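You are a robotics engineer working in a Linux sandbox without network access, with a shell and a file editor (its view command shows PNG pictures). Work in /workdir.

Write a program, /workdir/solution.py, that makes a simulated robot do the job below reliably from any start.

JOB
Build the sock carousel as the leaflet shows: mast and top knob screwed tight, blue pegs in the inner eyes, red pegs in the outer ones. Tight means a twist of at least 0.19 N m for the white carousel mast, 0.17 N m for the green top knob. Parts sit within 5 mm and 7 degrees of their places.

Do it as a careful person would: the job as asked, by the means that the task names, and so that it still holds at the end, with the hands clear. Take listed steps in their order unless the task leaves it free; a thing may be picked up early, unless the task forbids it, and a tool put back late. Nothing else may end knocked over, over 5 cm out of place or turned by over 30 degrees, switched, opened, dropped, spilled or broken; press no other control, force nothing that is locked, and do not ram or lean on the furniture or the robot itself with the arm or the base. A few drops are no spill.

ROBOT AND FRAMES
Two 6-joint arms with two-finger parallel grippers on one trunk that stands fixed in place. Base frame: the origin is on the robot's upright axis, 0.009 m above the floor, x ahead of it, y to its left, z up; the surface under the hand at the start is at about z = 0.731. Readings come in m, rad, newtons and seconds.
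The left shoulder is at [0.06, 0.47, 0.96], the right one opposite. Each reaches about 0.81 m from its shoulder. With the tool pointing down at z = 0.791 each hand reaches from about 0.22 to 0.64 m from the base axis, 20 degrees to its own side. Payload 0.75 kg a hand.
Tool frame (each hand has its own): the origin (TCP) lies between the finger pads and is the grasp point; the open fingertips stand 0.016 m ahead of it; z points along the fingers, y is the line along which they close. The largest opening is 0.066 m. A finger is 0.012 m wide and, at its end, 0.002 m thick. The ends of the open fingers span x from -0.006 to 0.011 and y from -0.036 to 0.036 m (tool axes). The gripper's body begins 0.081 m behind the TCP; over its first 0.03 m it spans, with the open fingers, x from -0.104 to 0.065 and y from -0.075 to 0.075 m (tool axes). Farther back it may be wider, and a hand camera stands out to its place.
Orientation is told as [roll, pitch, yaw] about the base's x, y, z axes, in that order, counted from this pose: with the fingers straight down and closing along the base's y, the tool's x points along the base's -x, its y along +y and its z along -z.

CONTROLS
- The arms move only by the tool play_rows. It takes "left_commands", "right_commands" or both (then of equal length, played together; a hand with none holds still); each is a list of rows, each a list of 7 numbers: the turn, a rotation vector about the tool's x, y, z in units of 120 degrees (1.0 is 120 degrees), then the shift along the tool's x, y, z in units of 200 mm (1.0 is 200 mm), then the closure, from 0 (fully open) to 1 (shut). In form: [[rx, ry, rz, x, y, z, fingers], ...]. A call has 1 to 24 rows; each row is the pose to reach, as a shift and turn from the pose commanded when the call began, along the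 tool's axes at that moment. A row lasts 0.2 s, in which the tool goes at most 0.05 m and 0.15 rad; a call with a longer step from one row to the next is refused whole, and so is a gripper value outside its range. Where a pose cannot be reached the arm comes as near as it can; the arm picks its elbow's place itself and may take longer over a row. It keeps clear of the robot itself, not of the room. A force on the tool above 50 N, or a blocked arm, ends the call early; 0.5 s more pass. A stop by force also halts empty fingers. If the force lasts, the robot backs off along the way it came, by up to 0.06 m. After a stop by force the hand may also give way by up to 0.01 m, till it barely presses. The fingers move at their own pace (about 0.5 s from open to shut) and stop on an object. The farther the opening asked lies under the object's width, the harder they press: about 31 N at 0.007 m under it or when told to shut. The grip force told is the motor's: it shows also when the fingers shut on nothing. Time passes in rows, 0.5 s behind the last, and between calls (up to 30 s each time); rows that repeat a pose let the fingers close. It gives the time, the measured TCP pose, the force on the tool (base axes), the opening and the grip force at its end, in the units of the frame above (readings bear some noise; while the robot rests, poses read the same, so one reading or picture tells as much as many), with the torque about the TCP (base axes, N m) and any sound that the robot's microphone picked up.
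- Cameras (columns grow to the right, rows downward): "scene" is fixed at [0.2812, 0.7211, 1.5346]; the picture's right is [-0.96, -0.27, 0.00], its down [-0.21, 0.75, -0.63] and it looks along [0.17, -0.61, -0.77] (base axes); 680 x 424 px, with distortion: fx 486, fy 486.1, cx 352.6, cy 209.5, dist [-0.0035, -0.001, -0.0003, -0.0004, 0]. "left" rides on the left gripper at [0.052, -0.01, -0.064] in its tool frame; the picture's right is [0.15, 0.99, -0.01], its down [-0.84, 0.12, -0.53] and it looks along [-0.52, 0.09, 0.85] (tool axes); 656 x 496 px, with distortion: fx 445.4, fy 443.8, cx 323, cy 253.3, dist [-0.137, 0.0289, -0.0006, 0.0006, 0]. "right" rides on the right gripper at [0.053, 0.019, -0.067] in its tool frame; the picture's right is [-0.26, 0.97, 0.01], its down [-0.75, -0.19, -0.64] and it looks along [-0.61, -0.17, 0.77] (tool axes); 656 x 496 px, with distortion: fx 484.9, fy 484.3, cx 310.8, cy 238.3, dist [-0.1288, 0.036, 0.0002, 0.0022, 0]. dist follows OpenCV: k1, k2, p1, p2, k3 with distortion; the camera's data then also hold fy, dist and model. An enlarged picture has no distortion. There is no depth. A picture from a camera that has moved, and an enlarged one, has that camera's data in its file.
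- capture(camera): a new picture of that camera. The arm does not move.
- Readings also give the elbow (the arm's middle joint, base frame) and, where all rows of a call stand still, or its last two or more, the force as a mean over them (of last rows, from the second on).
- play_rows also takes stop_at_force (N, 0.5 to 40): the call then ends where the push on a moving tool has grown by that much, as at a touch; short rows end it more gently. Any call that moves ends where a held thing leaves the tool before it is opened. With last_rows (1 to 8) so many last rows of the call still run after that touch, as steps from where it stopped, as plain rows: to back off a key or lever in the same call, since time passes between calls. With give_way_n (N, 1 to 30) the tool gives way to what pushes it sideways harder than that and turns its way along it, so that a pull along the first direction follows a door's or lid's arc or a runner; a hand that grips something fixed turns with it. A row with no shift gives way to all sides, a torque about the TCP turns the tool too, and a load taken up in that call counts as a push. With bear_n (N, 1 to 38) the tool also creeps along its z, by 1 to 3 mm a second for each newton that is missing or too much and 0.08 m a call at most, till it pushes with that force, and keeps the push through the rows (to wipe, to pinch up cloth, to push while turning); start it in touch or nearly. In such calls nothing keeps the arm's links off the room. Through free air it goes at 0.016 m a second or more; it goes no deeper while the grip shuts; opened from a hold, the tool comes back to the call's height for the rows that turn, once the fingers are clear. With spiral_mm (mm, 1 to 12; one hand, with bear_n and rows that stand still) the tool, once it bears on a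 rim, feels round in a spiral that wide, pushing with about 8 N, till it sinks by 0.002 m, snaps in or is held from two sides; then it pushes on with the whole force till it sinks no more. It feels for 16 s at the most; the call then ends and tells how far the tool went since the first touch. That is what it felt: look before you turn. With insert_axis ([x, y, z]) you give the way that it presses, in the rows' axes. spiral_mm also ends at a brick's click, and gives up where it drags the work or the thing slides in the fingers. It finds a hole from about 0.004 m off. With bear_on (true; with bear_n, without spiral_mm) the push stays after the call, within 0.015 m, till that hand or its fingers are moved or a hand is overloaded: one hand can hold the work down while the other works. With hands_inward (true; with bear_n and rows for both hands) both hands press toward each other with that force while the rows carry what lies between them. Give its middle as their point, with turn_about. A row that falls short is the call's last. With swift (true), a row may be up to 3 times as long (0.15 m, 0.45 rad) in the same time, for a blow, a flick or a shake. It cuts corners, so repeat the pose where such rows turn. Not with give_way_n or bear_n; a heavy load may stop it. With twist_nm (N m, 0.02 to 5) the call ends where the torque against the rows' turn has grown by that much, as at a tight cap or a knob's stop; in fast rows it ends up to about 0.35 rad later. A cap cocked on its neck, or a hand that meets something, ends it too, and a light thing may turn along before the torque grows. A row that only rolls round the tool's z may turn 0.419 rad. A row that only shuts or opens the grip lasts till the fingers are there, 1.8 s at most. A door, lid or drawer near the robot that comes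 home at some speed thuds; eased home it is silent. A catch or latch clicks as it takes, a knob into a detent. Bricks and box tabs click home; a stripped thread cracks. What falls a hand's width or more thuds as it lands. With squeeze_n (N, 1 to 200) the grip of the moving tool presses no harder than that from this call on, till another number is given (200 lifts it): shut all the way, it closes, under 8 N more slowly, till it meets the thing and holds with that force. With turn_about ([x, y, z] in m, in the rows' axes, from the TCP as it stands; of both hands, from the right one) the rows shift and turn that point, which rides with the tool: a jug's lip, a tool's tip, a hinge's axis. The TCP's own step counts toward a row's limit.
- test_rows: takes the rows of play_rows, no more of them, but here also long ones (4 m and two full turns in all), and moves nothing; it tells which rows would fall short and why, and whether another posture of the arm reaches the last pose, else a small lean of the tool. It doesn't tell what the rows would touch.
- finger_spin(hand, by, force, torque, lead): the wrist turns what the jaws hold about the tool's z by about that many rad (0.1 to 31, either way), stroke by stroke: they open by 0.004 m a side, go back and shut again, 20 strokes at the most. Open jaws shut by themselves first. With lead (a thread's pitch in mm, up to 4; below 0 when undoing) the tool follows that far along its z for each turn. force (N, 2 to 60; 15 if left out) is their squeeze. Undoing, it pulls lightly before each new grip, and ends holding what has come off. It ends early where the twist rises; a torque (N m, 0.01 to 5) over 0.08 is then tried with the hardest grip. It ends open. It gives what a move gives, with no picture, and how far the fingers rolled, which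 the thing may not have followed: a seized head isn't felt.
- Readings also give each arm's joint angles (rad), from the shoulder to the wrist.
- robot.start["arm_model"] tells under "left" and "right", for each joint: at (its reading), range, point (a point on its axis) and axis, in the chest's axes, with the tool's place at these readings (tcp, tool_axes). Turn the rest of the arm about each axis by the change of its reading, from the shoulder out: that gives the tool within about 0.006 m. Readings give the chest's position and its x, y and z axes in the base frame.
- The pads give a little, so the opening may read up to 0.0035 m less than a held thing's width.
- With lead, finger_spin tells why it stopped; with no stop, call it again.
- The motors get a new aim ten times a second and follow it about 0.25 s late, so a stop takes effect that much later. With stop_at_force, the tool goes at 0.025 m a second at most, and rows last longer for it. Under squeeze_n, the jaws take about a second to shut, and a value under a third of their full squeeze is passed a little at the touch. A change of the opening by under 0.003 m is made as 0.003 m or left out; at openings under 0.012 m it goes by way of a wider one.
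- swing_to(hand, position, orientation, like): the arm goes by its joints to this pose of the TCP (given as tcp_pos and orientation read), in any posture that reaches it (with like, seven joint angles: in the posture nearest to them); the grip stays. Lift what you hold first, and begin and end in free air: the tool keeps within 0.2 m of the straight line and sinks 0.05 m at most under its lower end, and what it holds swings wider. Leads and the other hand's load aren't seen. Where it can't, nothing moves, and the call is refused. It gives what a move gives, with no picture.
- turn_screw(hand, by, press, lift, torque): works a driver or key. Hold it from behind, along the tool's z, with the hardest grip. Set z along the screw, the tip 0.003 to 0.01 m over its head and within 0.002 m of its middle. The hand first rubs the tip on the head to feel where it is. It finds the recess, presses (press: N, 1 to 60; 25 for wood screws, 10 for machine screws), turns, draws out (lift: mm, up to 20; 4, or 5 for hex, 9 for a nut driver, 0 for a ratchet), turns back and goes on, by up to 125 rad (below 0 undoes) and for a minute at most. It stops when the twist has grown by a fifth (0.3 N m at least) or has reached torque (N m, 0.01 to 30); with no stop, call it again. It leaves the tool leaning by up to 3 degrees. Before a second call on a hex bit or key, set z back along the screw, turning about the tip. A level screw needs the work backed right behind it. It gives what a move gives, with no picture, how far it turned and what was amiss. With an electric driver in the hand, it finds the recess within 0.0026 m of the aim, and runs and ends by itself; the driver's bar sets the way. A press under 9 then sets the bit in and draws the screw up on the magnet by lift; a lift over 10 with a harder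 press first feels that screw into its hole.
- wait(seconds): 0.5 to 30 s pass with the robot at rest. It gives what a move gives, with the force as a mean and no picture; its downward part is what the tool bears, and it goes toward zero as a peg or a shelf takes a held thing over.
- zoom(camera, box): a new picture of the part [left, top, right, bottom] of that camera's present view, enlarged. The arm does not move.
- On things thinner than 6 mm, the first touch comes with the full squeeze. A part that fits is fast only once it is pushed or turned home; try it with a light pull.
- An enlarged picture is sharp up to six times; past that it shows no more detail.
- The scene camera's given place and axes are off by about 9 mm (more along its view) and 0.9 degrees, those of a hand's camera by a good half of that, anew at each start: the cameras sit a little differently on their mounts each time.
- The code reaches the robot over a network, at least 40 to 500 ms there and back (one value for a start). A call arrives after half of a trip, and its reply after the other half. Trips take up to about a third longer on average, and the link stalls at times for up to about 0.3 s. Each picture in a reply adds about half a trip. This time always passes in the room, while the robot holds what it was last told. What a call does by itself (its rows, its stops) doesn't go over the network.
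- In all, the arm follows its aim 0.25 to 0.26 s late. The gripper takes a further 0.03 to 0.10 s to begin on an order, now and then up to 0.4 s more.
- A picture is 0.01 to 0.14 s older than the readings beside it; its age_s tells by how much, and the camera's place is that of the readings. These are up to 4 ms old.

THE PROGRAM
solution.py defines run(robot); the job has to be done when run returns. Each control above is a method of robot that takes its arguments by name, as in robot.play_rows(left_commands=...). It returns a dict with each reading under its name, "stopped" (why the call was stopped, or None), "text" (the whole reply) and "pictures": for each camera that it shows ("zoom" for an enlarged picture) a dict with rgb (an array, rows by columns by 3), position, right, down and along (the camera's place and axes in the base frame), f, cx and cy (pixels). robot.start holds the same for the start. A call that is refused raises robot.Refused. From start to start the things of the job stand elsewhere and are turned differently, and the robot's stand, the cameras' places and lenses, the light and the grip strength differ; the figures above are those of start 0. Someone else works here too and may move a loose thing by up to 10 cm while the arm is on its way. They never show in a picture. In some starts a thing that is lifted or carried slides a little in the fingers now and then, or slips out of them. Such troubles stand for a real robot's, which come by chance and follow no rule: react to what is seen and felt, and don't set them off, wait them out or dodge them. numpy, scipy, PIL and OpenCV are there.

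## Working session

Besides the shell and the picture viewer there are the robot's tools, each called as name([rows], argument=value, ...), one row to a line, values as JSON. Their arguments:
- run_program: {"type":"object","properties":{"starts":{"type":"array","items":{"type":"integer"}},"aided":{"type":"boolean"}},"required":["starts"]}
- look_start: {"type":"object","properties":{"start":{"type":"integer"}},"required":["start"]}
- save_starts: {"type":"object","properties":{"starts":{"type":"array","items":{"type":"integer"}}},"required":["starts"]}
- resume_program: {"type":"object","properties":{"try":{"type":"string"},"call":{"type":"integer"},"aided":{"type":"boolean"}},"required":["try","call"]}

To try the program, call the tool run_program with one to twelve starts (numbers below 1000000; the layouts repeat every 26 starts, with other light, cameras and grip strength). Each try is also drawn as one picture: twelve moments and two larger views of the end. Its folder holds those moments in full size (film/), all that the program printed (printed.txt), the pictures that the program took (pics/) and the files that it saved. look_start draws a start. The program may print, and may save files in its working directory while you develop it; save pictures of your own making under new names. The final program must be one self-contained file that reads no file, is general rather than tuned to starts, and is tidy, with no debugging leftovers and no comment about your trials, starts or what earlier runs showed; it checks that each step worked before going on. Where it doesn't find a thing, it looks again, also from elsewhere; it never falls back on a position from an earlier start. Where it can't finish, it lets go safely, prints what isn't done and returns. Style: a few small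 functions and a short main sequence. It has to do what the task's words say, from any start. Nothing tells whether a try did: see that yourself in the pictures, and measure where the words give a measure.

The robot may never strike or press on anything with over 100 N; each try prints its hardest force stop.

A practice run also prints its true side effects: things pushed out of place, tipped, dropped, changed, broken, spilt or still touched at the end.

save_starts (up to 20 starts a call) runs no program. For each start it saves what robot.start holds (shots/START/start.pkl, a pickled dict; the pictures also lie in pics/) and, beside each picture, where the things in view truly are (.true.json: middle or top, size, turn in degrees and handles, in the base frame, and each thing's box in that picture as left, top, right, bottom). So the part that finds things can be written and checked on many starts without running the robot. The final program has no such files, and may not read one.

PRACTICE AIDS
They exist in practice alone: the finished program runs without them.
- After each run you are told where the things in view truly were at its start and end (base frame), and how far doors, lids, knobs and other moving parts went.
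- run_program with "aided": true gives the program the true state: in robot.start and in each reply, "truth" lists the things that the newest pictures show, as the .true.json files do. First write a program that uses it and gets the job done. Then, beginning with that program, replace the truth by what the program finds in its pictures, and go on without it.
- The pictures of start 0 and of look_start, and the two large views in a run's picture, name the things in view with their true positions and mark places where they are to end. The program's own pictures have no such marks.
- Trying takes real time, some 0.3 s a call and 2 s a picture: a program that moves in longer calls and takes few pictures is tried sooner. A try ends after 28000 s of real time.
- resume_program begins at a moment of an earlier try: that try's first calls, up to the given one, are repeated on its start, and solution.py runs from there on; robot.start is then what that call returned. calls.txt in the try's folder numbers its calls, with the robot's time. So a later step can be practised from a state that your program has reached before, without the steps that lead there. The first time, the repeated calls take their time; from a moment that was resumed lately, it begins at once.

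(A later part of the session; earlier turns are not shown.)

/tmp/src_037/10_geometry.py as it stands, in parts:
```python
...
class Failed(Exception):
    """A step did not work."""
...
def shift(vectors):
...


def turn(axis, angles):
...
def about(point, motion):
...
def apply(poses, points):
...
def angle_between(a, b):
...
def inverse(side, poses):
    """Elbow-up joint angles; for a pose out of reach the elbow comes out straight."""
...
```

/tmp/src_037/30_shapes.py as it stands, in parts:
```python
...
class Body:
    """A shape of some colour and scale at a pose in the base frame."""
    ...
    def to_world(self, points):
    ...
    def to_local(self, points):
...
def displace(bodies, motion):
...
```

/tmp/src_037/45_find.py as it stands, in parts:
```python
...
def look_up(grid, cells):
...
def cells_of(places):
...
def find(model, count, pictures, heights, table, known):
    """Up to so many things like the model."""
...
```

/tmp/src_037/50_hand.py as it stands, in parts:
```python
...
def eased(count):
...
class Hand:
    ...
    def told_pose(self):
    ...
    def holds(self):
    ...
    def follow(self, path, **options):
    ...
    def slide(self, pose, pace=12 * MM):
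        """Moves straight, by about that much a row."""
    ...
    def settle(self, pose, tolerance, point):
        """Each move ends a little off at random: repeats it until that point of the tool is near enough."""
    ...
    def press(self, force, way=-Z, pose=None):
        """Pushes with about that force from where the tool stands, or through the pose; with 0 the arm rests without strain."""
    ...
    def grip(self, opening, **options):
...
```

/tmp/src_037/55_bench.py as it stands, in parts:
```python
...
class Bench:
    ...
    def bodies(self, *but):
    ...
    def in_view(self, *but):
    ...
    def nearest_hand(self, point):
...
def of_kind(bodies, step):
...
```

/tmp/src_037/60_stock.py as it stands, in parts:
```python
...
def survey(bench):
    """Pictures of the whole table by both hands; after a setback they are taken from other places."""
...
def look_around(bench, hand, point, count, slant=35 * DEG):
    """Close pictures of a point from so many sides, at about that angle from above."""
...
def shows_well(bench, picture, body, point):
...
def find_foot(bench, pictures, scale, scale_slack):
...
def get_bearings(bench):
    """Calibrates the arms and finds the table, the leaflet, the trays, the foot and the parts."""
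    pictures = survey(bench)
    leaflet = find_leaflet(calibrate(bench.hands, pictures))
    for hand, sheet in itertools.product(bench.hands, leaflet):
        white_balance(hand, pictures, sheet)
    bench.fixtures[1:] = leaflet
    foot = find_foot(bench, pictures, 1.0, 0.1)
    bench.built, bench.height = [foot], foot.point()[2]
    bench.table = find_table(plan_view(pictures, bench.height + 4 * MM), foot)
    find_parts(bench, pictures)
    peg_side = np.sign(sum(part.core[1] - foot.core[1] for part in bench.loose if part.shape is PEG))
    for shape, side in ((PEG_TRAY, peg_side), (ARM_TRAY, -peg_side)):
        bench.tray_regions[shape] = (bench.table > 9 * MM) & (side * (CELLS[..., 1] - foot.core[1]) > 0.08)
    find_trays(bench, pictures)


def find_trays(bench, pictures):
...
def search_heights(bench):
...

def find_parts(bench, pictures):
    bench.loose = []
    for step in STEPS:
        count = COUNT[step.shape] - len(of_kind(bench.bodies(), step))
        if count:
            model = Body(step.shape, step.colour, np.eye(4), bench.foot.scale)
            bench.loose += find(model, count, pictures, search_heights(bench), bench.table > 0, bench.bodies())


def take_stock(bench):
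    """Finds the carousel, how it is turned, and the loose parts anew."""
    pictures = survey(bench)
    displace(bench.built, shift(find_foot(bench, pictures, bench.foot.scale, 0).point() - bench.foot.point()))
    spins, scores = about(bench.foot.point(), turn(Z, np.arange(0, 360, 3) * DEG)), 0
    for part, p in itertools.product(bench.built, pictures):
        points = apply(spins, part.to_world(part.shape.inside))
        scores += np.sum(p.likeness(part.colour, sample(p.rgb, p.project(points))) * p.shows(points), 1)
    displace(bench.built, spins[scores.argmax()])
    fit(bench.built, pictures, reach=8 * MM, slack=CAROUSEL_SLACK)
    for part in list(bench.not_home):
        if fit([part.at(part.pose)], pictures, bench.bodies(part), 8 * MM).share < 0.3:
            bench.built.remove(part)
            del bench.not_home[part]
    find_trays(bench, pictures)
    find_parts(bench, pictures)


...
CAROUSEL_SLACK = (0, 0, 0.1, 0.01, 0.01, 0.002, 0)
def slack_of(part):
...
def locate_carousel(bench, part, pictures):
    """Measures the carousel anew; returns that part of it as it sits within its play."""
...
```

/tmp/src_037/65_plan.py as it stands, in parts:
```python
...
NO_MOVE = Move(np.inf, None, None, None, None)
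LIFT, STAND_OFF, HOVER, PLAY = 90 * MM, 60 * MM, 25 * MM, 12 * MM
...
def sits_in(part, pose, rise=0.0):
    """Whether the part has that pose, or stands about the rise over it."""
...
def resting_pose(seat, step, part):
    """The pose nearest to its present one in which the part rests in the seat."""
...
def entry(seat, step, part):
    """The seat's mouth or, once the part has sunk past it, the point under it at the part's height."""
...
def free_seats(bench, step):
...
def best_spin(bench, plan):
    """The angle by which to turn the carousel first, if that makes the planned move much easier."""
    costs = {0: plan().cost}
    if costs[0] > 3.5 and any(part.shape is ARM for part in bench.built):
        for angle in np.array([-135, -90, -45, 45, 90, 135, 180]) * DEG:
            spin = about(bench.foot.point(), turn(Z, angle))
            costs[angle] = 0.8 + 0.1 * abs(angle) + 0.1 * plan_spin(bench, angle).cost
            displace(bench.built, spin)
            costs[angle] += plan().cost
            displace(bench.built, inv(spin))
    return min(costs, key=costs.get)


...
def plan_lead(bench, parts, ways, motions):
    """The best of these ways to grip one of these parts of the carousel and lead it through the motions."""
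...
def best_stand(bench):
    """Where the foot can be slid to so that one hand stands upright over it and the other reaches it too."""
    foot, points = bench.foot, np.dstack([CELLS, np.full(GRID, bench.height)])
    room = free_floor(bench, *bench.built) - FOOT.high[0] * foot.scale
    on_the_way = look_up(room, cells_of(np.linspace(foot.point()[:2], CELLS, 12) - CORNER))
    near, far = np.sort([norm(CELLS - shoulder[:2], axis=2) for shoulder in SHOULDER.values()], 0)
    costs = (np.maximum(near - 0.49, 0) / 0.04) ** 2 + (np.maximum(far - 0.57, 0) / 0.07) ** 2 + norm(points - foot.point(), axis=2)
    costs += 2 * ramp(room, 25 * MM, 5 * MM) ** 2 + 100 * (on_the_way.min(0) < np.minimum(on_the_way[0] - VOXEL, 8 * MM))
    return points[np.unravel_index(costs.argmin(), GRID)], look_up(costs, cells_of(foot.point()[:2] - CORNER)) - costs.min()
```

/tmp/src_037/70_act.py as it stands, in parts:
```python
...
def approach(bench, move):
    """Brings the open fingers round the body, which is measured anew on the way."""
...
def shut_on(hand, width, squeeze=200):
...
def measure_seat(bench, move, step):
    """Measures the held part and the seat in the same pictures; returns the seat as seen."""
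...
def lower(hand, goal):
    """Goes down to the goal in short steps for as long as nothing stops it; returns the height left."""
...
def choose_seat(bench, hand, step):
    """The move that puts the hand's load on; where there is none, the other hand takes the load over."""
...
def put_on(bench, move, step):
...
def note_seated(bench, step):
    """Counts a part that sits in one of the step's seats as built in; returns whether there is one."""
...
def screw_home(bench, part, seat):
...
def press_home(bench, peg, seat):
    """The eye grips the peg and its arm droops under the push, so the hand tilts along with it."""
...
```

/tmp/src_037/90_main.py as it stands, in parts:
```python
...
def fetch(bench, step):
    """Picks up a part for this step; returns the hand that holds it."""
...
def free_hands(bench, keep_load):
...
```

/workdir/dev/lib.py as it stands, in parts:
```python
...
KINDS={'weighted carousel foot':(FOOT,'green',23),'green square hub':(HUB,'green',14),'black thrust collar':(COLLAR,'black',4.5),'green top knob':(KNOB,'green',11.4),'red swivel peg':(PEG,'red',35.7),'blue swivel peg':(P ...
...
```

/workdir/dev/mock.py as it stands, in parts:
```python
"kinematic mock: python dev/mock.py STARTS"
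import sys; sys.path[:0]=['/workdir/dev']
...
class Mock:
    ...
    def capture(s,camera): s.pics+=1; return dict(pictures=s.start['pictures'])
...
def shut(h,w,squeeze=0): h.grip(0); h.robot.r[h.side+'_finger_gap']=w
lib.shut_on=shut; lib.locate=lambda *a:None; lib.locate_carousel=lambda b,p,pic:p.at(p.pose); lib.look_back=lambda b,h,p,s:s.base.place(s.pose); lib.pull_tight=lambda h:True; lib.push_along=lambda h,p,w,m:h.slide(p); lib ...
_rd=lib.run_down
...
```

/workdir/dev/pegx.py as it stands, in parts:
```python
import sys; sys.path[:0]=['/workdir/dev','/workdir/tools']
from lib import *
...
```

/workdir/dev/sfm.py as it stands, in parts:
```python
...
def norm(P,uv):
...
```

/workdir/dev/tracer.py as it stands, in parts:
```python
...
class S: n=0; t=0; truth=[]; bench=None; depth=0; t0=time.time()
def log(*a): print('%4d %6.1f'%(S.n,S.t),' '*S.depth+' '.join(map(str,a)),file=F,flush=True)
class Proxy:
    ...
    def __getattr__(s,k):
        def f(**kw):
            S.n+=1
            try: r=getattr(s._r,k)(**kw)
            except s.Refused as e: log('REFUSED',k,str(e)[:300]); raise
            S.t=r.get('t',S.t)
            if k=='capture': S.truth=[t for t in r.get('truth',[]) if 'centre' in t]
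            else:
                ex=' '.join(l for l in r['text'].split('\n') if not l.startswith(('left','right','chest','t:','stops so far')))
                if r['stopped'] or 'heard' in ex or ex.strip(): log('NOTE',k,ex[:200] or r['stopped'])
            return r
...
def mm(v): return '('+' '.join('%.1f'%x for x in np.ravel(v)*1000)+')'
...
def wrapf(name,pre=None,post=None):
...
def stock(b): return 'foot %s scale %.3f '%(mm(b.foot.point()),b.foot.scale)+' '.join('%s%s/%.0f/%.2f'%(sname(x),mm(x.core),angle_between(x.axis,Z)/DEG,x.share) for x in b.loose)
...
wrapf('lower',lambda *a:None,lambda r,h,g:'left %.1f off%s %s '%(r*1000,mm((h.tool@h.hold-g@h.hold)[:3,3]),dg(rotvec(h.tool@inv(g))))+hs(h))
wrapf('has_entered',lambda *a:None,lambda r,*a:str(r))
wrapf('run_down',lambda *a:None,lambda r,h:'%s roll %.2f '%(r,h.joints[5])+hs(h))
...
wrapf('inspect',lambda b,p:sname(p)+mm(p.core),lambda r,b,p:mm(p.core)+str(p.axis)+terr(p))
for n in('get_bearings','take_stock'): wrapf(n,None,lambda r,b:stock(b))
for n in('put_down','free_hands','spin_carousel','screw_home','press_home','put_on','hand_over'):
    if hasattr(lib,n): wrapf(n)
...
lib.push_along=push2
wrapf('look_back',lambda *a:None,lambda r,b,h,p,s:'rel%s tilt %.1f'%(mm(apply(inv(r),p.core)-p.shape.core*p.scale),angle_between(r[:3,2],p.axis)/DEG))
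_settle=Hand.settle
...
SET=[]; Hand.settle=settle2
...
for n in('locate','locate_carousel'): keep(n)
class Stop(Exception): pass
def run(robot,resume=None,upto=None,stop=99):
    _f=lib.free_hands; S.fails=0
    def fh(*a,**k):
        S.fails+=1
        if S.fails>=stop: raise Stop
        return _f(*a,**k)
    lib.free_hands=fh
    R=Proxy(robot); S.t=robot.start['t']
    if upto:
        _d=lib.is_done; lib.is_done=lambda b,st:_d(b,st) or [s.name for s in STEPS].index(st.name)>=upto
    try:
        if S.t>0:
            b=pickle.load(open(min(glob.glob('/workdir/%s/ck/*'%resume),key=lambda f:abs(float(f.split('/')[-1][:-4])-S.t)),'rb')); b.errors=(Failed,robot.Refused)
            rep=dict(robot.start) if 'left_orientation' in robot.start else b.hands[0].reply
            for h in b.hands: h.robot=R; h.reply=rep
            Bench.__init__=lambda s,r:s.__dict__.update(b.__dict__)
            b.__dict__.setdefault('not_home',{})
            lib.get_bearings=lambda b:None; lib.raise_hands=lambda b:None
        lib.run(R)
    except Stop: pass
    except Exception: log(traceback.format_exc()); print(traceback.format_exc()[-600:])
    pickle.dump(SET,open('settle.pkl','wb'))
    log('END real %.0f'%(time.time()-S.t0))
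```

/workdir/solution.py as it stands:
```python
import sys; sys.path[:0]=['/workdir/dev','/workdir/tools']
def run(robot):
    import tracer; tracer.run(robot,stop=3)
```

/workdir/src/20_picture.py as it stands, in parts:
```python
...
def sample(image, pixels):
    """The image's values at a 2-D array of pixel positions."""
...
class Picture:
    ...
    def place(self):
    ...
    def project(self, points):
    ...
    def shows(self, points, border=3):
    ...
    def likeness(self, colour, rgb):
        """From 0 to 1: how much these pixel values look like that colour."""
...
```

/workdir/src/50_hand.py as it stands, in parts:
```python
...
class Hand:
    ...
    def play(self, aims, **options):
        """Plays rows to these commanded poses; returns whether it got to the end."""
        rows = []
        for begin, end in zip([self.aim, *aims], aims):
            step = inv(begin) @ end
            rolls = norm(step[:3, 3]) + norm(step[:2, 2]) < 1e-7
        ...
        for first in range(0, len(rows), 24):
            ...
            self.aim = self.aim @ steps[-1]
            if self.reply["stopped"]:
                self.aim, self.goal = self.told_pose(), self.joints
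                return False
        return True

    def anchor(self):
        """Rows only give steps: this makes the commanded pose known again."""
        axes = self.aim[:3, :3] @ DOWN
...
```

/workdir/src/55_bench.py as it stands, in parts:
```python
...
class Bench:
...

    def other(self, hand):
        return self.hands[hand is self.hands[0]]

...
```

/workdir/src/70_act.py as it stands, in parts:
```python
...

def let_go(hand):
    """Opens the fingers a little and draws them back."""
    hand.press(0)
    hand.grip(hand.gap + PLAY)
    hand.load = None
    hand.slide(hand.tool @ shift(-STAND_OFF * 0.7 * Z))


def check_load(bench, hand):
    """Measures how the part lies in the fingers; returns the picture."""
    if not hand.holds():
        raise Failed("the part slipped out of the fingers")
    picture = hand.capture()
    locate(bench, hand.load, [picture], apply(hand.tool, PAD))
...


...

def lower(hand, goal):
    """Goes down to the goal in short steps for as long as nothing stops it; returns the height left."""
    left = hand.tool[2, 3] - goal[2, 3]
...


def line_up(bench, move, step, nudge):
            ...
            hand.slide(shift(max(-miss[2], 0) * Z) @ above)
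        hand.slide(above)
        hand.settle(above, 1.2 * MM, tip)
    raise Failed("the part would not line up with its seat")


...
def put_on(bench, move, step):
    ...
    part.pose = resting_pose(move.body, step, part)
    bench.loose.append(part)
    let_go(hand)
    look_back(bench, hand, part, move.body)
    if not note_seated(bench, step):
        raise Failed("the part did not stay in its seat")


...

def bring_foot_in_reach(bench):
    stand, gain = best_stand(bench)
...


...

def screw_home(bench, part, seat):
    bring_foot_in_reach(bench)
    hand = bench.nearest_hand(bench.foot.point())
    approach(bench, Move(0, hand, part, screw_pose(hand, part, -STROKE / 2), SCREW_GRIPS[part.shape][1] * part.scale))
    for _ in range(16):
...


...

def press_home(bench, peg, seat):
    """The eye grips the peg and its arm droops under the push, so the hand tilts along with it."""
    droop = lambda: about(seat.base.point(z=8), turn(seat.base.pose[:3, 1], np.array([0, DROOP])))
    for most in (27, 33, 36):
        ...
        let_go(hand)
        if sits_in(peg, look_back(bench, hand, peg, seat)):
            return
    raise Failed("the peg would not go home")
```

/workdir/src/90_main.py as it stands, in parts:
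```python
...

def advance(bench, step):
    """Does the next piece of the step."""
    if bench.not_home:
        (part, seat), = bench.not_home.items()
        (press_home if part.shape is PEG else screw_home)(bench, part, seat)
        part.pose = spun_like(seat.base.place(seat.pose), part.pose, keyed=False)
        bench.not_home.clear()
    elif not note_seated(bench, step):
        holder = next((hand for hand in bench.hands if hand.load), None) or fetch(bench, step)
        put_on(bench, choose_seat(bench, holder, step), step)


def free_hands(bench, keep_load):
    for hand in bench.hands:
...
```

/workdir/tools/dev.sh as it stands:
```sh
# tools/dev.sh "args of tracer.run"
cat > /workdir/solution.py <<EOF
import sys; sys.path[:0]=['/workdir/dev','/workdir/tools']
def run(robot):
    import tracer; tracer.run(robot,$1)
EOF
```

```bash
cd /workdir && python - <<'EOF'
import sys; sys.path.insert(0,'/workdir/tools'); from ed import *
# hand: a slip ends whatever is going on
sub('50_','''            if self.reply["stopped"]:
                self.aim, self.goal = self.told_pose(), self.joints
                return False
        return True
''','''            if self.reply["stopped"]:
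                self.aim, self.goal = self.told_pose(), self.joints
                break
        if self.load and not self.holds():
            raise Failed("the part slipped out of the fingers")
        return not self.reply["stopped"]
''')
sub('55_','''    def other(self, hand):''','''    def model(self, step):
        return Body(step.shape, step.colour, np.eye(4), self.foot.scale)

    def build_in(self, part, seat):
        self.built.append(part)
        self.not_home[part] = seat

    def holder(self):
        return next((hand for hand in self.hands if hand.load), None)

    def other(self, hand):''')
fn('find_parts','''
def find_parts(bench, pictures):
    bench.loose = []
    for step in STEPS:
        count = COUNT[step.shape] - len(of_kind(bench.bodies(), step))
        if count > 0:
            bench.loose += find(bench.model(step), count, pictures, search_heights(bench), bench.table > 0, bench.bodies())
''')
fn('take_stock','''
def find_carousel(bench, pictures):
    """Finds where the carousel stands and how it is turned."""
    displace(bench.built, shift(find_foot(bench, pictures, bench.foot.scale, 0).point() - bench.foot.point()))
    spins, scores = about(bench.foot.point(), turn(Z, np.arange(0, 360, 3) * DEG)), 0
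    for part, p in itertools.product(bench.built, pictures):
        points = apply(spins, part.to_world(part.shape.inside))
        scores += np.sum(p.likeness(part.colour, sample(p.rgb, p.project(points))) * p.shows(points), 1)
    displace(bench.built, spins[scores.argmax()])
    fit(bench.built, pictures, reach=8 * MM, slack=CAROUSEL_SLACK)


def take_stock(bench, step):
    """Finds the carousel, what is in the seats of this step, and the loose parts anew."""
    pictures, model = survey(bench), bench.model(step)
    bench.built, bench.not_home = [part for part in bench.built if part not in bench.not_home], {}
    find_carousel(bench, pictures)
    if not bench.holder():
        supposed = {model.at(resting_pose(seat, step, model)): seat for seat in free_seats(bench, step)}
        bench.loose = [*supposed, *(part for part in bench.loose if not any(map(part.overlaps, supposed)))]
        for part, seat in supposed.items():
            if look_into(bench, step, seat, part):
                bench.build_in(part, seat)
    find_trays(bench, pictures)
    find_parts(bench, pictures)
''')
open('/workdir/src/60_stock.py','a').write('''def is_in_seat(bench, step, seat, part, pictures):
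    """Whether the pictures show the part in that seat; if so, it is measured there."""
    seen = seat._replace(base=locate_carousel(bench, seat.base, pictures))
    trials = [part.at(shift(height * Z) @ resting_pose(seen, step, part)) for height in np.arange(-step.rise, 6 * MM, 5 * MM)]
    guided = *slack_of(part)[:3], 0.3 * MM, 0.3 * MM, 4 * MM, 0
    matches = [fit([trial], pictures, bench.in_view(part), slack=guided, pivot=entry(seen, step, trial)) for trial in trials]
    match, best = max(zip(matches, trials), key=lambda pair: pair[0].count)
    if match.share < 0.5 or not sits_in(best, seen.base.place(seat.pose), step.rise):
        return False
    part.pose = seat.base.pose @ inv(seen.base.pose) @ best.pose if part.shape is PEG else resting_pose(seat, step, best)
    return True


def look_into(bench, step, seat, part):
    point = entry(seat, step, part)
    return is_in_seat(bench, step, seat, part, look_around(bench, bench.nearest_hand(point), point, 2, 55 * DEG))


''')
fn('let_go','''
def let_go(hand):
    """Opens the fingers a little and draws them back."""
    hand.load = None
    hand.press(0)
    hand.grip(hand.gap + PLAY)
    hand.slide(hand.tool @ shift(-STAND_OFF * 0.7 * Z))
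''')
sub('70_','''    if not hand.holds():
        raise Failed("the part slipped out of the fingers")
    picture = hand.capture()''','''    picture = hand.capture()''')
fn('has_entered','''
def has_entered(bench, move, step, left):
    """In doubt it goes by the height left to the hand. A peg is never drawn back: it would pull the carousel over."""
    try:
        seat, part = measure_seat(bench, move, step), move.hand.load
    except Failed:
        return left < 3 * MM or step.shape is PEG
    aside, left = norm(part.to_local(entry(seat, step, part))[:2]), (part.pose - resting_pose(seat, step, part))[2, 3]
    return aside < (8 if step.shape is PEG else 3.5) * MM and left < max(3.5 * MM, 0.45 * step.depth)
''')
sub('70_','''        hand.slide(above)
        hand.settle(above, 1.2 * MM, tip)
''','''        hand.slide(above)
        if not hand.settle(above, 1.8 * MM, tip):
            break
''')
fn('look_back','''
def look_back(bench, hand, step, part):
    """Checks a part that has just been let go; in doubt it looks from two more sides."""
    seat, picture = bench.not_home[part], hand.capture()
    in_sight = all(shows_well(bench, picture, body, part.core) for body in (part, seat.base))
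    if not (in_sight and is_in_seat(bench, step, seat, part, [picture]) or look_into(bench, step, seat, part)):
        raise Failed("the part did not stay in its seat")
''')
sub('70_','''        lower(hand, goal)
        if has_entered(bench, move, step):''','''        if has_entered(bench, move, step, lower(hand, goal)):''')
sub('70_','''    bench.loose.append(part)
    let_go(hand)
    look_back(bench, hand, part, move.body)
    if not note_seated(bench, step):
        raise Failed("the part did not stay in its seat")
''','''    bench.build_in(part, move.body)
    let_go(hand)
    look_back(bench, hand, step, part)
''')
fn('note_seated','')
fn('bring_foot_in_reach','''
def drag_foot(bench, move, way):
    hand, most = move.hand, np.array([0.2, 0.03, 0.03, 0.08, 0.1, 0.05])
    approach(bench, move)
    shut_on(hand, move.width)
    begin = hand.tool
    for goal in inverse(hand.side, shift(np.outer(np.r_[eased(3 + int(norm(way) / 0.015)), 1, 1], way)) @ begin):
        hand.follow(np.linspace(hand.goal, goal, 4)[1:])
        hand.trim = np.clip(hand.trim + 0.6 * (goal - hand.joints), -most, most)
        if hand.gap < move.width - 7 * MM:
            break
    displace(bench.built, shift((hand.tool - begin)[:3, 3] * [1, 1, 0]))
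    let_go(hand)
    locate_carousel(bench, bench.foot, [hand.capture()])


def bring_foot_in_reach(bench):
    for _ in range(3):
        way, gain = best_stand(bench)
        move = plan_lead(bench, [bench.foot], DRAG_GRIPS, shift(np.outer([0, 0.5, 1], way))) if gain > 0.6 else NO_MOVE
        if move.cost < np.inf:
            drag_foot(bench, move, way)
''')
sub('65_',"    return points[np.unravel_index(costs.argmin(), GRID)], look_up(costs, cells_of(foot.point()[:2] - CORNER)) - costs.min()",
"    gain = look_up(costs, cells_of(foot.point()[:2] - CORNER)) - costs.min()\n    return ways[np.unravel_index(costs.argmin(), GRID)], gain")
sub('65_','''    """Where the foot can be slid to so that one hand stands upright over it and the other reaches it too."""
    foot, points = bench.foot, np.dstack([CELLS, np.full(GRID, bench.height)])''','''    """The way to slide the foot so that one hand stands upright over it and the other reaches it too, and the gain."""
    foot, ways = bench.foot, np.dstack([CELLS - bench.foot.point()[:2], np.zeros(GRID)])''')
sub('65_',"norm(points - foot.point(), axis=2)","norm(ways, axis=2)")
sub('65_',"if costs[0] > 3.5 and","if costs[0] > 1.6 and")
sub('70_','''def screw_home(bench, part, seat):
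    bring_foot_in_reach(bench)
    hand = bench.nearest_hand(bench.foot.point())
''','''def screw_home(bench, part):
    bring_foot_in_reach(bench)
    hand, seat = bench.nearest_hand(bench.foot.point()), bench.not_home[part]
''')
sub('70_','''def press_home(bench, peg, seat):
    """The eye grips the peg and its arm droops under the push, so the hand tilts along with it."""
''','''def press_home(bench, step, peg):
    """The eye grips the peg and its arm droops under the push, so the hand tilts along with it."""
    seat = bench.not_home[peg]
''')
sub('70_','''        if sits_in(peg, look_back(bench, hand, peg, seat)):
''','''        look_back(bench, hand, step, peg)
        if sits_in(peg, seat.base.place(seat.pose)):
''')
fn('advance','''
def advance(bench, step):
    """Puts the step's next part on or, if that is done, brings it home."""
    if not bench.not_home:
        return put_on(bench, choose_seat(bench, bench.holder() or fetch(bench, step), step), step)
    part = next(iter(bench.not_home))
    if step.shape is PEG:
        press_home(bench, step, part)
    elif step.shape in SCREW_GRIPS:
        screw_home(bench, part)
    seat = bench.not_home.pop(part)
    part.pose = shift(-step.rise * part.scale * Z) @ resting_pose(seat, step, part)
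''')
fn('persist','''
def persist(bench, action, *step):
    """Does it; after a setback in a step it frees the hands and looks at everything again, then it tries anew."""
    for bench.setbacks in range(7):
        try:
            if bench.setbacks and step:
                free_hands(bench, keep_load=bench.setbacks % 2 == 1)
                take_stock(bench, *step)
            return action(bench, *step)
        except bench.errors as error:
            reason = error
            print(f"Setback: {reason}")
    raise Failed(reason)
''')
sub('dev/mock.py',"lib.look_back=lambda b,h,p,s:s.base.place(s.pose);","lib.look_back=lambda *a:None;")
sub('dev/mock.py',"lib.take_stock=lambda b:None","lib.take_stock=lambda *a:None")
sub('dev/tracer.py',"wrapf('look_back',lambda *a:None,lambda r,b,h,p,s:'rel%s tilt %.1f'%(mm(apply(inv(r),p.core)-p.shape.core*p.scale),angle_between(r[:3,2],p.axis)/DEG))",
"wrapf('is_in_seat',lambda *a:None,lambda r,b,st,s,p,P:'%s rel%s tilt %.1f'%(r,mm(apply(inv(s.base.place(s.pose)),p.core)-p.shape.core*p.scale),angle_between(s.base.place(s.pose)[:3,2],p.axis)/DEG))")
sub('dev/tracer.py',"wrapf(n,None,lambda r,b:stock(b))","wrapf(n,None,lambda r,b,*a:stock(b))")
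sub('dev/tracer.py',"'put_on','hand_over')","'put_on','hand_over','look_into','drag_foot','watch_load')")
sub('dev/tracer.py',"    pickle.dump(SET,open('settle.pkl','wb'))\n","    verdict()\n")
sub('dev/tracer.py',"S.truth=[t for t in r.get('truth',[]) if 'centre' in t]\n","S.truth=[t for t in r.get('truth',[]) if 'centre' in t]; TR[S.n]=S.truth\n")
sub('dev/tracer.py',"class Stop(Exception): pass",'''TR={}
def verdict():
    pickle.dump(TR,open('truths.pkl','wb'))
    log('TILTS',*['%s %.0f'%(t['name'][:1]+t['name'].split()[-1],t['tilt']) for t in S.truth if t['name'] in KINDS and t['centre'][2]>.85])
class Stop(Exception): pass''')
EOF
grep -n "^def best_stand" -A12 src/65_plan.py; OMP_NUM_THREADS=1 python dev/mock.py 2
```

```text
167:def best_stand(bench):
168-    """The way to slide the foot so that one hand stands upright over it and the other reaches it too, and the gain."""
169-    foot, ways = bench.foot, np.dstack([CELLS - bench.foot.point()[:2], np.zeros(GRID)])
170-    room = free_floor(bench, *bench.built) - FOOT.high[0] * foot.scale
171-    on_the_way = look_up(room, cells_of(np.linspace(foot.point()[:2], CELLS, 12) - CORNER))
172-    near, far = np.sort([norm(CELLS - shoulder[:2], axis=2) for shoulder in SHOULDER.values()], 0)
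173-    costs = (np.maximum(near - 0.49, 0) / 0.04) ** 2 + (np.maximum(far - 0.57, 0) / 0.07) ** 2 + norm(ways, axis=2)
174-    costs += 2 * ramp(room, 25 * MM, 5 * MM) ** 2 + 100 * (on_the_way.min(0) < np.minimum(on_the_way[0] - VOXEL, 8 * MM))
175-    gain = look_up(costs, cells_of(foot.point()[:2] - CORNER)) - costs.min()
176-    return ways[np.unravel_index(costs.argmin(), GRID)], gain
177-
178-
2 (673 757) (517 639) m:R31/0.5 c:L10/0.3 h:L10/0.4 a:L10/0.6 a:L10/0.8 a:L10/0.8 a:L10/1.2 k:R37/0.8 b:R18/0.4 b:R37/0.8 b:R45/1.0 SPIN-135 b:R18/0.5 r:R10/0.2 SPIN90 r:R10/0.2 SPIN90 r:R10/0.2 SPIN90 r:R10/0.2 | sim 1687 calls 778 pics 224 cpu 37
```

```bash
cd /workdir && python - <<'EOF'
import sys; sys.path.insert(0,'/workdir/tools'); from ed import *
sub('90_','''    seat = bench.not_home.pop(part)
    part.pose = shift(-step.rise * part.scale * Z) @ resting_pose(seat, step, part)
''','''    part.pose = resting_pose(bench.not_home.pop(part), step._replace(rise=0), part)
''')
sub('dev/tracer.py',"log('END real %.0f'%(time.time()-S.t0))","import resource; log('END real %.0f cpu %.0f rss %d'%(time.time()-S.t0,time.process_time(),resource.getrusage(0).ru_maxrss/1024))")
EOF
sh tools/dev.sh "stop=4"; OMP_NUM_THREADS=1 python dev/mock.py 7
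```

```text
7 (639 560) [look 5] (577 493) m:R45/2.6 c:L18/0.7 h:L18/1.4 a:L31/0.9 a:L10/1.3 SPIN-90 a:L25/1.0 a:L10/1.3 k:R10/0.2 b:R10/0.2 b:R10/0.2 b:R18/0.4 b:R25/0.6 r:R10/0.1 r:R25/0.6 r:R37/0.8 SPIN45 r:R10/0.2 | sim 1460 calls 698 pics 196 cpu 26
```

run_program(starts=[1,4,5,6,7,8,9,10], aided=true)

```text
start 1: the program ran to its end; ended at 2785 s after 1608 calls; force stops 0; side effects: none; picture: runs/038_start1/film.png
truly, at the start (base frame, m): weighted carousel foot middle [0.369, -0.124, 0.762], turned 76.0 degrees; black thrust collar middle [0.557, 0.052, 0.746], turned 157.0 degrees; green square hub middle [0.585, 0.169, 0.756], turned -139.0 degrees; white carousel arm middle [0.346, 0.183, 0.76], turned -103.0 degrees; blue swivel peg middle [0.287, -0.273, 0.784], turned 68.0 degrees; red swivel peg middle [0.25, -0.424, 0.784], turned 60.0 degrees; white carousel arm middle [0.403, 0.186, 0.756], turned 75.0 degrees; blue swivel peg middle [0.357, -0.397, 0.784], turned -118.0 degrees; red swivel peg middle [0.32, -0.455, 0.78], turned -53.0 degrees; white carousel arm middle [0.452, 0.159, 0.76], turned -103.0 degrees; blue swivel peg middle [0.37, -0.347, 0.784], turned 88.0 degrees; red swivel peg middle [0.275, -0.324, 0.784], turned -166.0 degrees; white carousel arm middle [0.508, 0.157, 0.757], turned 76.0 degrees; blue swivel peg middle [0.359, -0.282, 0.78], turned -143.0 degrees; red swivel peg middle [0.263, -0.374, 0.784], turned 81.0 degrees; white carousel mast middle [0.465, -0.458, 0.846], turned -69.0 degrees
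truly, at the end (base frame, m): weighted carousel foot middle [0.326, -0.061, 0.762], turned 79.0 degrees; black thrust collar middle [0.326, -0.061, 0.925], turned 90.0 degrees; green square hub middle [0.326, -0.062, 0.944], turned 161.0 degrees; white carousel arm middle [0.247, -0.035, 0.95], turned 161.0 degrees; blue swivel peg middle [0.25, -0.035, 0.942], turned -134.0 degrees; red swivel peg middle [0.196, -0.017, 0.94], turned 50.0 degrees; white carousel arm middle [0.299, -0.141, 0.95], turned -109.0 degrees; blue swivel peg middle [0.353, 0.015, 0.943], turned 58.0 degrees; red swivel peg middle [0.282, -0.193, 0.94], turned 30.0 degrees; white carousel arm middle [0.406, -0.089, 0.95], turned -19.0 degrees; blue swivel peg middle [0.3, -0.138, 0.942], turned 132.0 degrees; red swivel peg middle [0.457, -0.106, 0.941], turned -50.0 degrees; white carousel arm middle [0.353, 0.018, 0.95], turned 71.0 degrees; blue swivel peg middle [0.403, -0.088, 0.942], turned -21.0 degrees; red swivel peg middle [0.371, 0.069, 0.941], turned -101.0 degrees; white carousel mast middle [0.326, -0.061, 0.878], turned 69.0 degrees
Setback: the part slipped out of the fingers
Setback: a part is not where it was
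Setback: the carousel is not where it was

start 4: the program ran to its end; ended at 2774 s after 1496 calls; force stops 0; side effects: none; picture: runs/038_start4/film.png
truly, at the start (base frame, m): weighted carousel foot middle [0.444, 0.089, 0.761], turned 27.0 degrees; black thrust collar middle [0.559, 0.273, 0.748], turned -22.0 degrees; green square hub middle [0.556, 0.348, 0.757], turned 45.0 degrees; white carousel arm middle [0.344, 0.378, 0.76], turned -101.0 degrees; blue swivel peg middle [0.314, -0.106, 0.781], turned -90.0 degrees; red swivel peg middle [0.399, -0.106, 0.781], turned 121.0 degrees; white carousel arm middle [0.383, 0.364, 0.758], turned 75.0 degrees; blue swivel peg middle [0.398, -0.242, 0.781], turned -167.0 degrees; red swivel peg middle [0.314, -0.197, 0.781], turned 144.0 degrees; white carousel arm middle [0.443, 0.359, 0.758], turned 85.0 degrees; blue swivel peg middle [0.399, -0.152, 0.781], turned -27.0 degrees; red swivel peg middle [0.399, -0.197, 0.781], turned 100.0 degrees; white carousel arm middle [0.484, 0.34, 0.76], turned 72.0 degrees; blue swivel peg middle [0.314, -0.242, 0.781], turned -90.0 degrees; red swivel peg middle [0.314, -0.151, 0.781], turned -67.0 degrees; white carousel mast middle [0.543, -0.357, 0.755], turned -20.0 degrees
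truly, at the end (base frame, m): weighted carousel foot middle [0.318, 0.054, 0.761], turned 34.0 degrees; green square hub middle [0.318, 0.054, 0.921], turned 168.0 degrees; white carousel arm middle [0.303, -0.017, 0.926], turned -102.0 degrees; blue swivel peg middle [0.333, 0.123, 0.92], turned 82.0 degrees; red swivel peg middle [0.201, 0.079, 0.917], turned -159.0 degrees; white carousel arm middle [0.247, 0.069, 0.926], turned 168.0 degrees; blue swivel peg middle [0.304, -0.014, 0.919], turned -73.0 degrees; red swivel peg middle [0.294, -0.063, 0.923], turned 130.0 degrees; white carousel arm middle [0.334, 0.126, 0.926], turned 78.0 degrees; blue swivel peg middle [0.387, 0.039, 0.919], turned 133.0 degrees; red swivel peg middle [0.437, 0.028, 0.919], turned -102.0 degrees; white carousel arm middle [0.39, 0.039, 0.926], turned -12.0 degrees; blue swivel peg middle [0.25, 0.069, 0.92], turned -176.0 degrees; red swivel peg middle [0.343, 0.172, 0.917], turned 61.0 degrees; white carousel mast middle [0.318, 0.054, 0.863], turned 160.0 degrees; green top knob middle [0.318, 0.054, 0.956], turned -63.0 degrees
Setback: a part is not where it was
Setback: the peg would not go home

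start 5: the program ran to its end; ended at 855 s after 447 calls; force stops 0; side effects: none; picture: runs/038_start5/film.png
truly, at the start (base frame, m): weighted carousel foot middle [0.436, -0.018, 0.768], turned 69.0 degrees; black thrust collar middle [0.591, 0.216, 0.753], turned -91.0 degrees; green square hub middle [0.596, 0.291, 0.763], turned 90.0 degrees; white carousel arm middle [0.354, 0.294, 0.763], turned 85.0 degrees; blue swivel peg middle [0.279, -0.153, 0.79], turned 169.0 degrees; red swivel peg middle [0.342, -0.32, 0.79], turned -52.0 degrees; white carousel arm middle [0.406, 0.281, 0.764], turned 86.0 degrees; blue swivel peg middle [0.352, -0.27, 0.79], turned 86.0 degrees; red swivel peg middle [0.362, -0.221, 0.79], turned 53.0 degrees; white carousel arm middle [0.457, 0.269, 0.766], turned -95.0 degrees; blue swivel peg middle [0.259, -0.252, 0.79], turned -74.0 degrees; red swivel peg middle [0.249, -0.301, 0.79], turned 10.0 degrees; white carousel arm middle [0.51, 0.253, 0.766], turned 85.0 degrees; blue swivel peg middle [0.372, -0.171, 0.79], turned 0.0 degrees; red swivel peg middle [0.269, -0.202, 0.79], turned 117.0 degrees; white carousel mast middle [0.405, -0.395, 0.846], turned -56.0 degrees
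truly, at the end (base frame, m): weighted carousel foot middle [0.331, 0.053, 0.768], turned 73.0 degrees; black thrust collar middle [0.591, 0.216, 0.753], turned -91.0 degrees; green square hub middle [0.596, 0.291, 0.763], turned 90.0 degrees; white carousel arm middle [0.354, 0.294, 0.763], turned 85.0 degrees; blue swivel peg middle [0.279, -0.153, 0.79], turned 169.0 degrees; red swivel peg middle [0.342, -0.32, 0.79], turned -52.0 degrees; white carousel arm middle [0.406, 0.281, 0.764], turned 86.0 degrees; blue swivel peg middle [0.352, -0.27, 0.79], turned 86.0 degrees; red swivel peg middle [0.362, -0.221, 0.79], turned 53.0 degrees; white carousel arm middle [0.457, 0.269, 0.766], turned -95.0 degrees; blue swivel peg middle [0.259, -0.252, 0.79], turned -74.0 degrees; red swivel peg middle [0.249, -0.301, 0.79], turned 10.0 degrees; white carousel arm middle [0.51, 0.253, 0.766], turned 85.0 degrees; blue swivel peg middle [0.372, -0.171, 0.79], turned 0.0 degrees; red swivel peg middle [0.269, -0.202, 0.79], turned 117.0 degrees; white carousel mast middle [0.501, -0.074, 0.846], turned -41.0 degrees
Setback: there is no clear way for the arm
Setback: there is no clear way for the arm
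Setback: a part is not where it was
Setback: a part is not where it was

start 6: the program ran to its end; ended at 2311 s after 1272 calls; force stops 1, the hardest at 50 N; side effects: none; picture: runs/038_start6/film.png
truly, at the start (base frame, m): weighted carousel foot middle [0.476, 0.031, 0.76], turned 57.0 degrees; black thrust collar middle [0.617, 0.25, 0.746], turned 179.0 degrees; green square hub middle [0.622, 0.334, 0.755], turned -173.0 degrees; white carousel arm middle [0.416, 0.352, 0.758], turned -106.0 degrees; blue swivel peg middle [0.349, -0.106, 0.779], turned -82.0 degrees; red swivel peg middle [0.337, -0.15, 0.779], turned 113.0 degrees; white carousel arm middle [0.461, 0.339, 0.758], turned -106.0 degrees; blue swivel peg middle [0.287, -0.251, 0.776], turned -165.0 degrees; red swivel peg middle [0.42, -0.172, 0.779], turned 146.0 degrees; white carousel arm middle [0.513, 0.331, 0.756], turned 71.0 degrees; blue swivel peg middle [0.432, -0.128, 0.779], turned -44.0 degrees; red swivel peg middle [0.408, -0.217, 0.779], turned 130.0 degrees; white carousel arm middle [0.55, 0.313, 0.756], turned 74.0 degrees; blue swivel peg middle [0.421, -0.25, 0.776], turned 145.0 degrees; red swivel peg middle [0.325, -0.194, 0.779], turned 5.0 degrees; white carousel mast middle [0.4, -0.332, 0.753], turned -20.0 degrees
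truly, at the end (base frame, m): weighted carousel foot middle [0.365, 0.055, 0.76], turned 51.0 degrees; green square hub middle [0.365, 0.055, 0.921], turned 127.0 degrees; white carousel arm middle [0.32, 0.114, 0.926], turned 127.0 degrees; blue swivel peg middle [0.308, 0.012, 0.92], turned -68.0 degrees; red swivel peg middle [0.462, 0.128, 0.918], turned 138.0 degrees; white carousel arm middle [0.424, 0.1, 0.926], turned 37.0 degrees; blue swivel peg middle [0.408, -0.001, 0.92], turned 37.0 degrees; red swivel peg middle [0.439, -0.042, 0.918], turned -143.0 degrees; white carousel arm middle [0.41, -0.004, 0.926], turned -53.0 degrees; blue swivel peg middle [0.422, 0.098, 0.919], turned -115.0 degrees; red swivel peg middle [0.268, -0.018, 0.918], turned 170.0 degrees; white carousel arm middle [0.306, 0.01, 0.927], turned -143.0 degrees; blue swivel peg middle [0.321, 0.112, 0.919], turned 51.0 degrees; red swivel peg middle [0.325, -0.195, 0.779], turned 6.0 degrees; white carousel mast middle [0.365, 0.055, 0.863], turned -17.0 degrees; green top knob middle [0.365, 0.055, 0.957], turned 117.0 degrees
Setback: the part would not line up with its seat
"/workdir/dev/tracer.py", line 68, in <lambda>
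    wrapf('approach',lambda b,m:sname(m.body)+' '+mv(m),lambda r,b,m:hs(m.hand))
                                ~~~~~^^^^^^^^
  File "/workdir/dev/lib.py", line 67, in sname
    def sname(x): return ([k for k in('FOOT','MAST','COLLAR','HUB','ARM','KNOB','PEG','PEG_TRAY','ARM_TRAY','LEAFLET','TRUNK') if globals()[k] is x.shape]+['?'])[0]
                                                                                                                                                  ^^^^^^^
AttributeError: 'NoneType' object has no attribute 'shape'

start 7: the program ran to its end; ended at 1689 s after 880 calls; force stops 0; side effects: none; picture: runs/038_start7/film.png
truly, at the start (base frame, m): weighted carousel foot middle [0.43, -0.05, 0.759], turned 7.0 degrees; black thrust collar middle [0.527, 0.129, 0.744], turned -96.0 degrees; green square hub middle [0.534, 0.204, 0.754], turned 81.0 degrees; white carousel arm middle [0.298, 0.183, 0.757], turned 88.0 degrees; blue swivel peg middle [0.287, -0.245, 0.782], turned -10.0 degrees; red swivel peg middle [0.284, -0.349, 0.782], turned -178.0 degrees; white carousel arm middle [0.348, 0.206, 0.754], turned 83.0 degrees; blue swivel peg middle [0.381, -0.352, 0.782], turned -83.0 degrees; red swivel peg middle [0.384, -0.248, 0.782], turned 133.0 degrees; white carousel arm middle [0.398, 0.171, 0.757], turned 88.0 degrees; blue swivel peg middle [0.359, -0.316, 0.777], turned 49.0 degrees; red swivel peg middle [0.286, -0.297, 0.782], turned 125.0 degrees; white carousel arm middle [0.462, 0.173, 0.757], turned -98.0 degrees; blue swivel peg middle [0.257, -0.394, 0.777], turned -6.0 degrees; red swivel peg middle [0.351, -0.402, 0.777], turned 46.0 degrees; white carousel mast middle [0.474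, -0.459, 0.751], turned -80.0 degrees
truly, at the end (base frame, m): weighted carousel foot middle [0.307, -0.048, 0.759], turned 2.0 degrees; green square hub middle [0.307, -0.048, 0.942], turned 115.0 degrees; white carousel arm middle [0.27, 0.028, 0.948], turned 115.0 degrees; blue swivel peg middle [0.287, -0.245, 0.782], turned -10.0 degrees; red swivel peg middle [0.284, -0.349, 0.782], turned -178.0 degrees; white carousel arm middle [0.382, -0.012, 0.948], turned 25.0 degrees; blue swivel peg middle [0.381, -0.352, 0.782], turned -83.0 degrees; red swivel peg middle [0.384, -0.248, 0.782], turned 133.0 degrees; white carousel arm middle [0.231, -0.084, 0.948], turned -155.0 degrees; blue swivel peg middle [0.359, -0.316, 0.777], turned 49.0 degrees; red swivel peg middle [0.286, -0.297, 0.782], turned 125.0 degrees; white carousel arm middle [0.343, -0.124, 0.948], turned -65.0 degrees; blue swivel peg middle [0.257, -0.394, 0.777], turned -6.0 degrees; red swivel peg middle [0.351, -0.402, 0.777], turned 46.0 degrees; white carousel mast middle [0.307, -0.048, 0.876], turned -179.0 degrees; green top knob middle [0.307, -0.048, 0.984], turned 28.0 degrees
Setback: the carousel is not where it was
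Setback: the carousel is not where it was
Setback: the carousel is not where it was
Setback: the carousel is not where it was

start 8: the program ran to its end; ended at 2304 s after 1342 calls; force stops 1, the hardest at 55 N; side effects: none; picture: runs/038_start8/film.png
truly, at the start (base frame, m): weighted carousel foot middle [0.538, 0.006, 0.765], turned -103.0 degrees; black thrust collar middle [0.516, 0.232, 0.752], turned 4.0 degrees; green square hub middle [0.5, 0.331, 0.76], turned -79.0 degrees; white carousel arm middle [0.321, 0.235, 0.763], turned -79.0 degrees; blue swivel peg middle [0.45, -0.255, 0.78], turned -13.0 degrees; red swivel peg middle [0.47, -0.201, 0.784], turned -85.0 degrees; white carousel arm middle [0.375, 0.246, 0.761], turned 103.0 degrees; blue swivel peg middle [0.411, -0.243, 0.781], turned -32.0 degrees; red swivel peg middle [0.362, -0.215, 0.78], turned -174.0 degrees; white carousel arm middle [0.412, 0.27, 0.76], turned 105.0 degrees; blue swivel peg middle [0.395, -0.297, 0.784], turned -85.0 degrees; red swivel peg middle [0.478, -0.29, 0.784], turned 129.0 degrees; white carousel arm middle [0.45, 0.272, 0.76], turned 103.0 degrees; blue swivel peg middle [0.399, -0.341, 0.784], turned -85.0 degrees; red swivel peg middle [0.482, -0.334, 0.784], turned -85.0 degrees; white carousel mast middle [0.582, -0.309, 0.837], turned -26.0 degrees
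truly, at the end (base frame, m): weighted carousel foot middle [0.35, 0.047, 0.765], turned -99.0 degrees; green square hub middle [0.351, 0.048, 0.922], turned -103.0 degrees; white carousel arm middle [0.28, 0.064, 0.927], turned 167.0 degrees; blue swivel peg middle [0.335, -0.019, 0.921], turned 67.0 degrees; red swivel peg middle [0.465, 0.023, 0.919], turned -43.0 degrees; white carousel arm middle [0.367, 0.118, 0.927], turned 77.0 degrees; blue swivel peg middle [0.418, 0.033, 0.921], turned 69.0 degrees; red swivel peg middle [0.236, 0.074, 0.919], turned 106.0 degrees; white carousel arm middle [0.335, -0.022, 0.927], turned -103.0 degrees; blue swivel peg middle [0.366, 0.115, 0.92], turned 122.0 degrees; red swivel peg middle [0.479, -0.29, 0.784], turned 129.0 degrees; white carousel arm middle [0.421, 0.032, 0.927], turned -13.0 degrees; blue swivel peg middle [0.282, 0.063, 0.92], turned 152.0 degrees; red swivel peg middle [0.483, -0.334, 0.784], turned -85.0 degrees; white carousel mast middle [0.35, 0.047, 0.865], turned -154.0 degrees; green top knob middle [0.35, 0.047, 0.956], turned 142.0 degrees
Setback: the carousel is not where it was
Setback: there is no clear way for the arm
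Setback: a part is not where it was
Setback: the carousel is not where it was

start 9: the program ran to its end; ended at 1045 s after 594 calls; force stops 0; side effects: sc tray arms is still touched; picture: runs/038_start9/film.png
truly, at the start (base frame, m): weighted carousel foot middle [0.383, -0.08, 0.758], turned -120.0 degrees; black thrust collar middle [0.498, 0.13, 0.745], turned 22.0 degrees; green square hub middle [0.487, 0.257, 0.754], turned -93.0 degrees; white carousel arm middle [0.3, 0.186, 0.757], turned 83.0 degrees; blue swivel peg middle [0.404, -0.277, 0.777], turned -163.0 degrees; red swivel peg middle [0.32, -0.28, 0.777], turned -37.0 degrees; white carousel arm middle [0.341, 0.203, 0.757], turned -89.0 degrees; blue swivel peg middle [0.379, -0.235, 0.774], turned 101.0 degrees; red swivel peg middle [0.319, -0.235, 0.777], turned -18.0 degrees; white carousel arm middle [0.391, 0.196, 0.756], turned 89.0 degrees; blue swivel peg middle [0.322, -0.324, 0.777], turned -88.0 degrees; red swivel peg middle [0.406, -0.321, 0.777], turned -65.0 degrees; white carousel arm middle [0.437, 0.169, 0.757], turned 87.0 degrees; blue swivel peg middle [0.324, -0.369, 0.777], turned -88.0 degrees; red swivel peg middle [0.407, -0.366, 0.777], turned 79.0 degrees; white carousel mast middle [0.455, -0.436, 0.752], turned -7.0 degrees
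truly, at the end (base frame, m): weighted carousel foot middle [0.307, -0.053, 0.758], turned -122.0 degrees; black thrust collar middle [0.517, 0.112, 0.745], turned 22.0 degrees; green square hub middle [0.506, 0.239, 0.754], turned -93.0 degrees; white carousel arm middle [0.318, 0.17, 0.757], turned 83.0 degrees; blue swivel peg middle [0.404, -0.277, 0.777], turned -163.0 degrees; red swivel peg middle [0.32, -0.28, 0.777], turned -37.0 degrees; white carousel arm middle [0.36, 0.183, 0.757], turned -91.0 degrees; blue swivel peg middle [0.379, -0.235, 0.774], turned 101.0 degrees; red swivel peg middle [0.319, -0.235, 0.777], turned -18.0 degrees; white carousel arm middle [0.408, 0.179, 0.755], turned 90.0 degrees; blue swivel peg middle [0.322, -0.324, 0.777], turned -88.0 degrees; red swivel peg middle [0.406, -0.321, 0.777], turned -65.0 degrees; white carousel arm middle [0.454, 0.152, 0.757], turned 87.0 degrees; blue swivel peg middle [0.323, -0.369, 0.777], turned -88.0 degrees; red swivel peg middle [0.407, -0.366, 0.777], turned 79.0 degrees; white carousel mast middle [0.307, -0.053, 0.858], turned -136.0 degrees
Setback: something is in the fingers' way
Setback: something is in the fingers' way
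Setback: something is in the fingers' way
Setback: something is in the fingers' way

start 10: the program ran to its end; ended at 1994 s after 1113 calls; force stops 0; side effects: the hand isn't clear of sc peg blue2; picture: runs/038_start10/film.png
truly, at the start (base frame, m): weighted carousel foot middle [0.403, 0.082, 0.762], turned -111.0 degrees; black thrust collar middle [0.514, 0.279, 0.747], turned 139.0 degrees; green square hub middle [0.476, -0.111, 0.757], turned -154.0 degrees; white carousel arm middle [0.264, 0.344, 0.76], turned -91.0 degrees; blue swivel peg middle [0.392, -0.159, 0.784], turned -15.0 degrees; red swivel peg middle [0.387, -0.108, 0.784], turned 155.0 degrees; white carousel arm middle [0.317, 0.331, 0.76], turned 73.0 degrees; blue swivel peg middle [0.298, -0.168, 0.784], turned -84.0 degrees; red swivel peg middle [0.293, -0.118, 0.784], turned -40.0 degrees; white carousel arm middle [0.378, 0.353, 0.757], turned 97.0 degrees; blue swivel peg middle [0.397, -0.209, 0.784], turned -91.0 degrees; red swivel peg middle [0.303, -0.218, 0.784], turned -94.0 degrees; white carousel arm middle [0.439, 0.346, 0.756], turned 107.0 degrees; blue swivel peg middle [0.309, -0.269, 0.784], turned -84.0 degrees; red swivel peg middle [0.395, -0.307, 0.754], turned 29.0 degrees; white carousel mast middle [0.429, -0.306, 0.839], turned -157.0 degrees
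truly, at the end (base frame, m): weighted carousel foot middle [0.306, 0.05, 0.762], turned -108.0 degrees; green square hub middle [0.306, 0.051, 0.94], turned 146.0 degrees; white carousel arm middle [0.351, 0.118, 0.946], turned 56.0 degrees; blue swivel peg middle [0.262, -0.015, 0.938], turned 10.0 degrees; red swivel peg middle [0.387, -0.108, 0.784], turned 155.0 degrees; white carousel arm middle [0.261, -0.017, 0.946], turned -124.0 degrees; blue swivel peg middle [0.298, -0.168, 0.784], turned -84.0 degrees; red swivel peg middle [0.293, -0.118, 0.784], turned -40.0 degrees; white carousel arm middle [0.238, 0.096, 0.946], turned 146.0 degrees; blue swivel peg middle [0.397, -0.209, 0.784], turned -91.0 degrees; red swivel peg middle [0.303, -0.219, 0.784], turned -94.0 degrees; white carousel arm middle [0.374, 0.005, 0.946], turned -34.0 degrees; blue swivel peg middle [0.371, 0.008, 0.938], turned 146.0 degrees; red swivel peg middle [0.395, -0.307, 0.754], turned 29.0 degrees; white carousel mast middle [0.306, 0.05, 0.875], turned 177.0 degrees; green top knob middle [0.306, 0.05, 0.979], turned -146.0 degrees
Setback: the part slipped out of the fingers
Setback: a part is not where it was
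Setback: a part is not where it was
Setback: a part is not where it was
```

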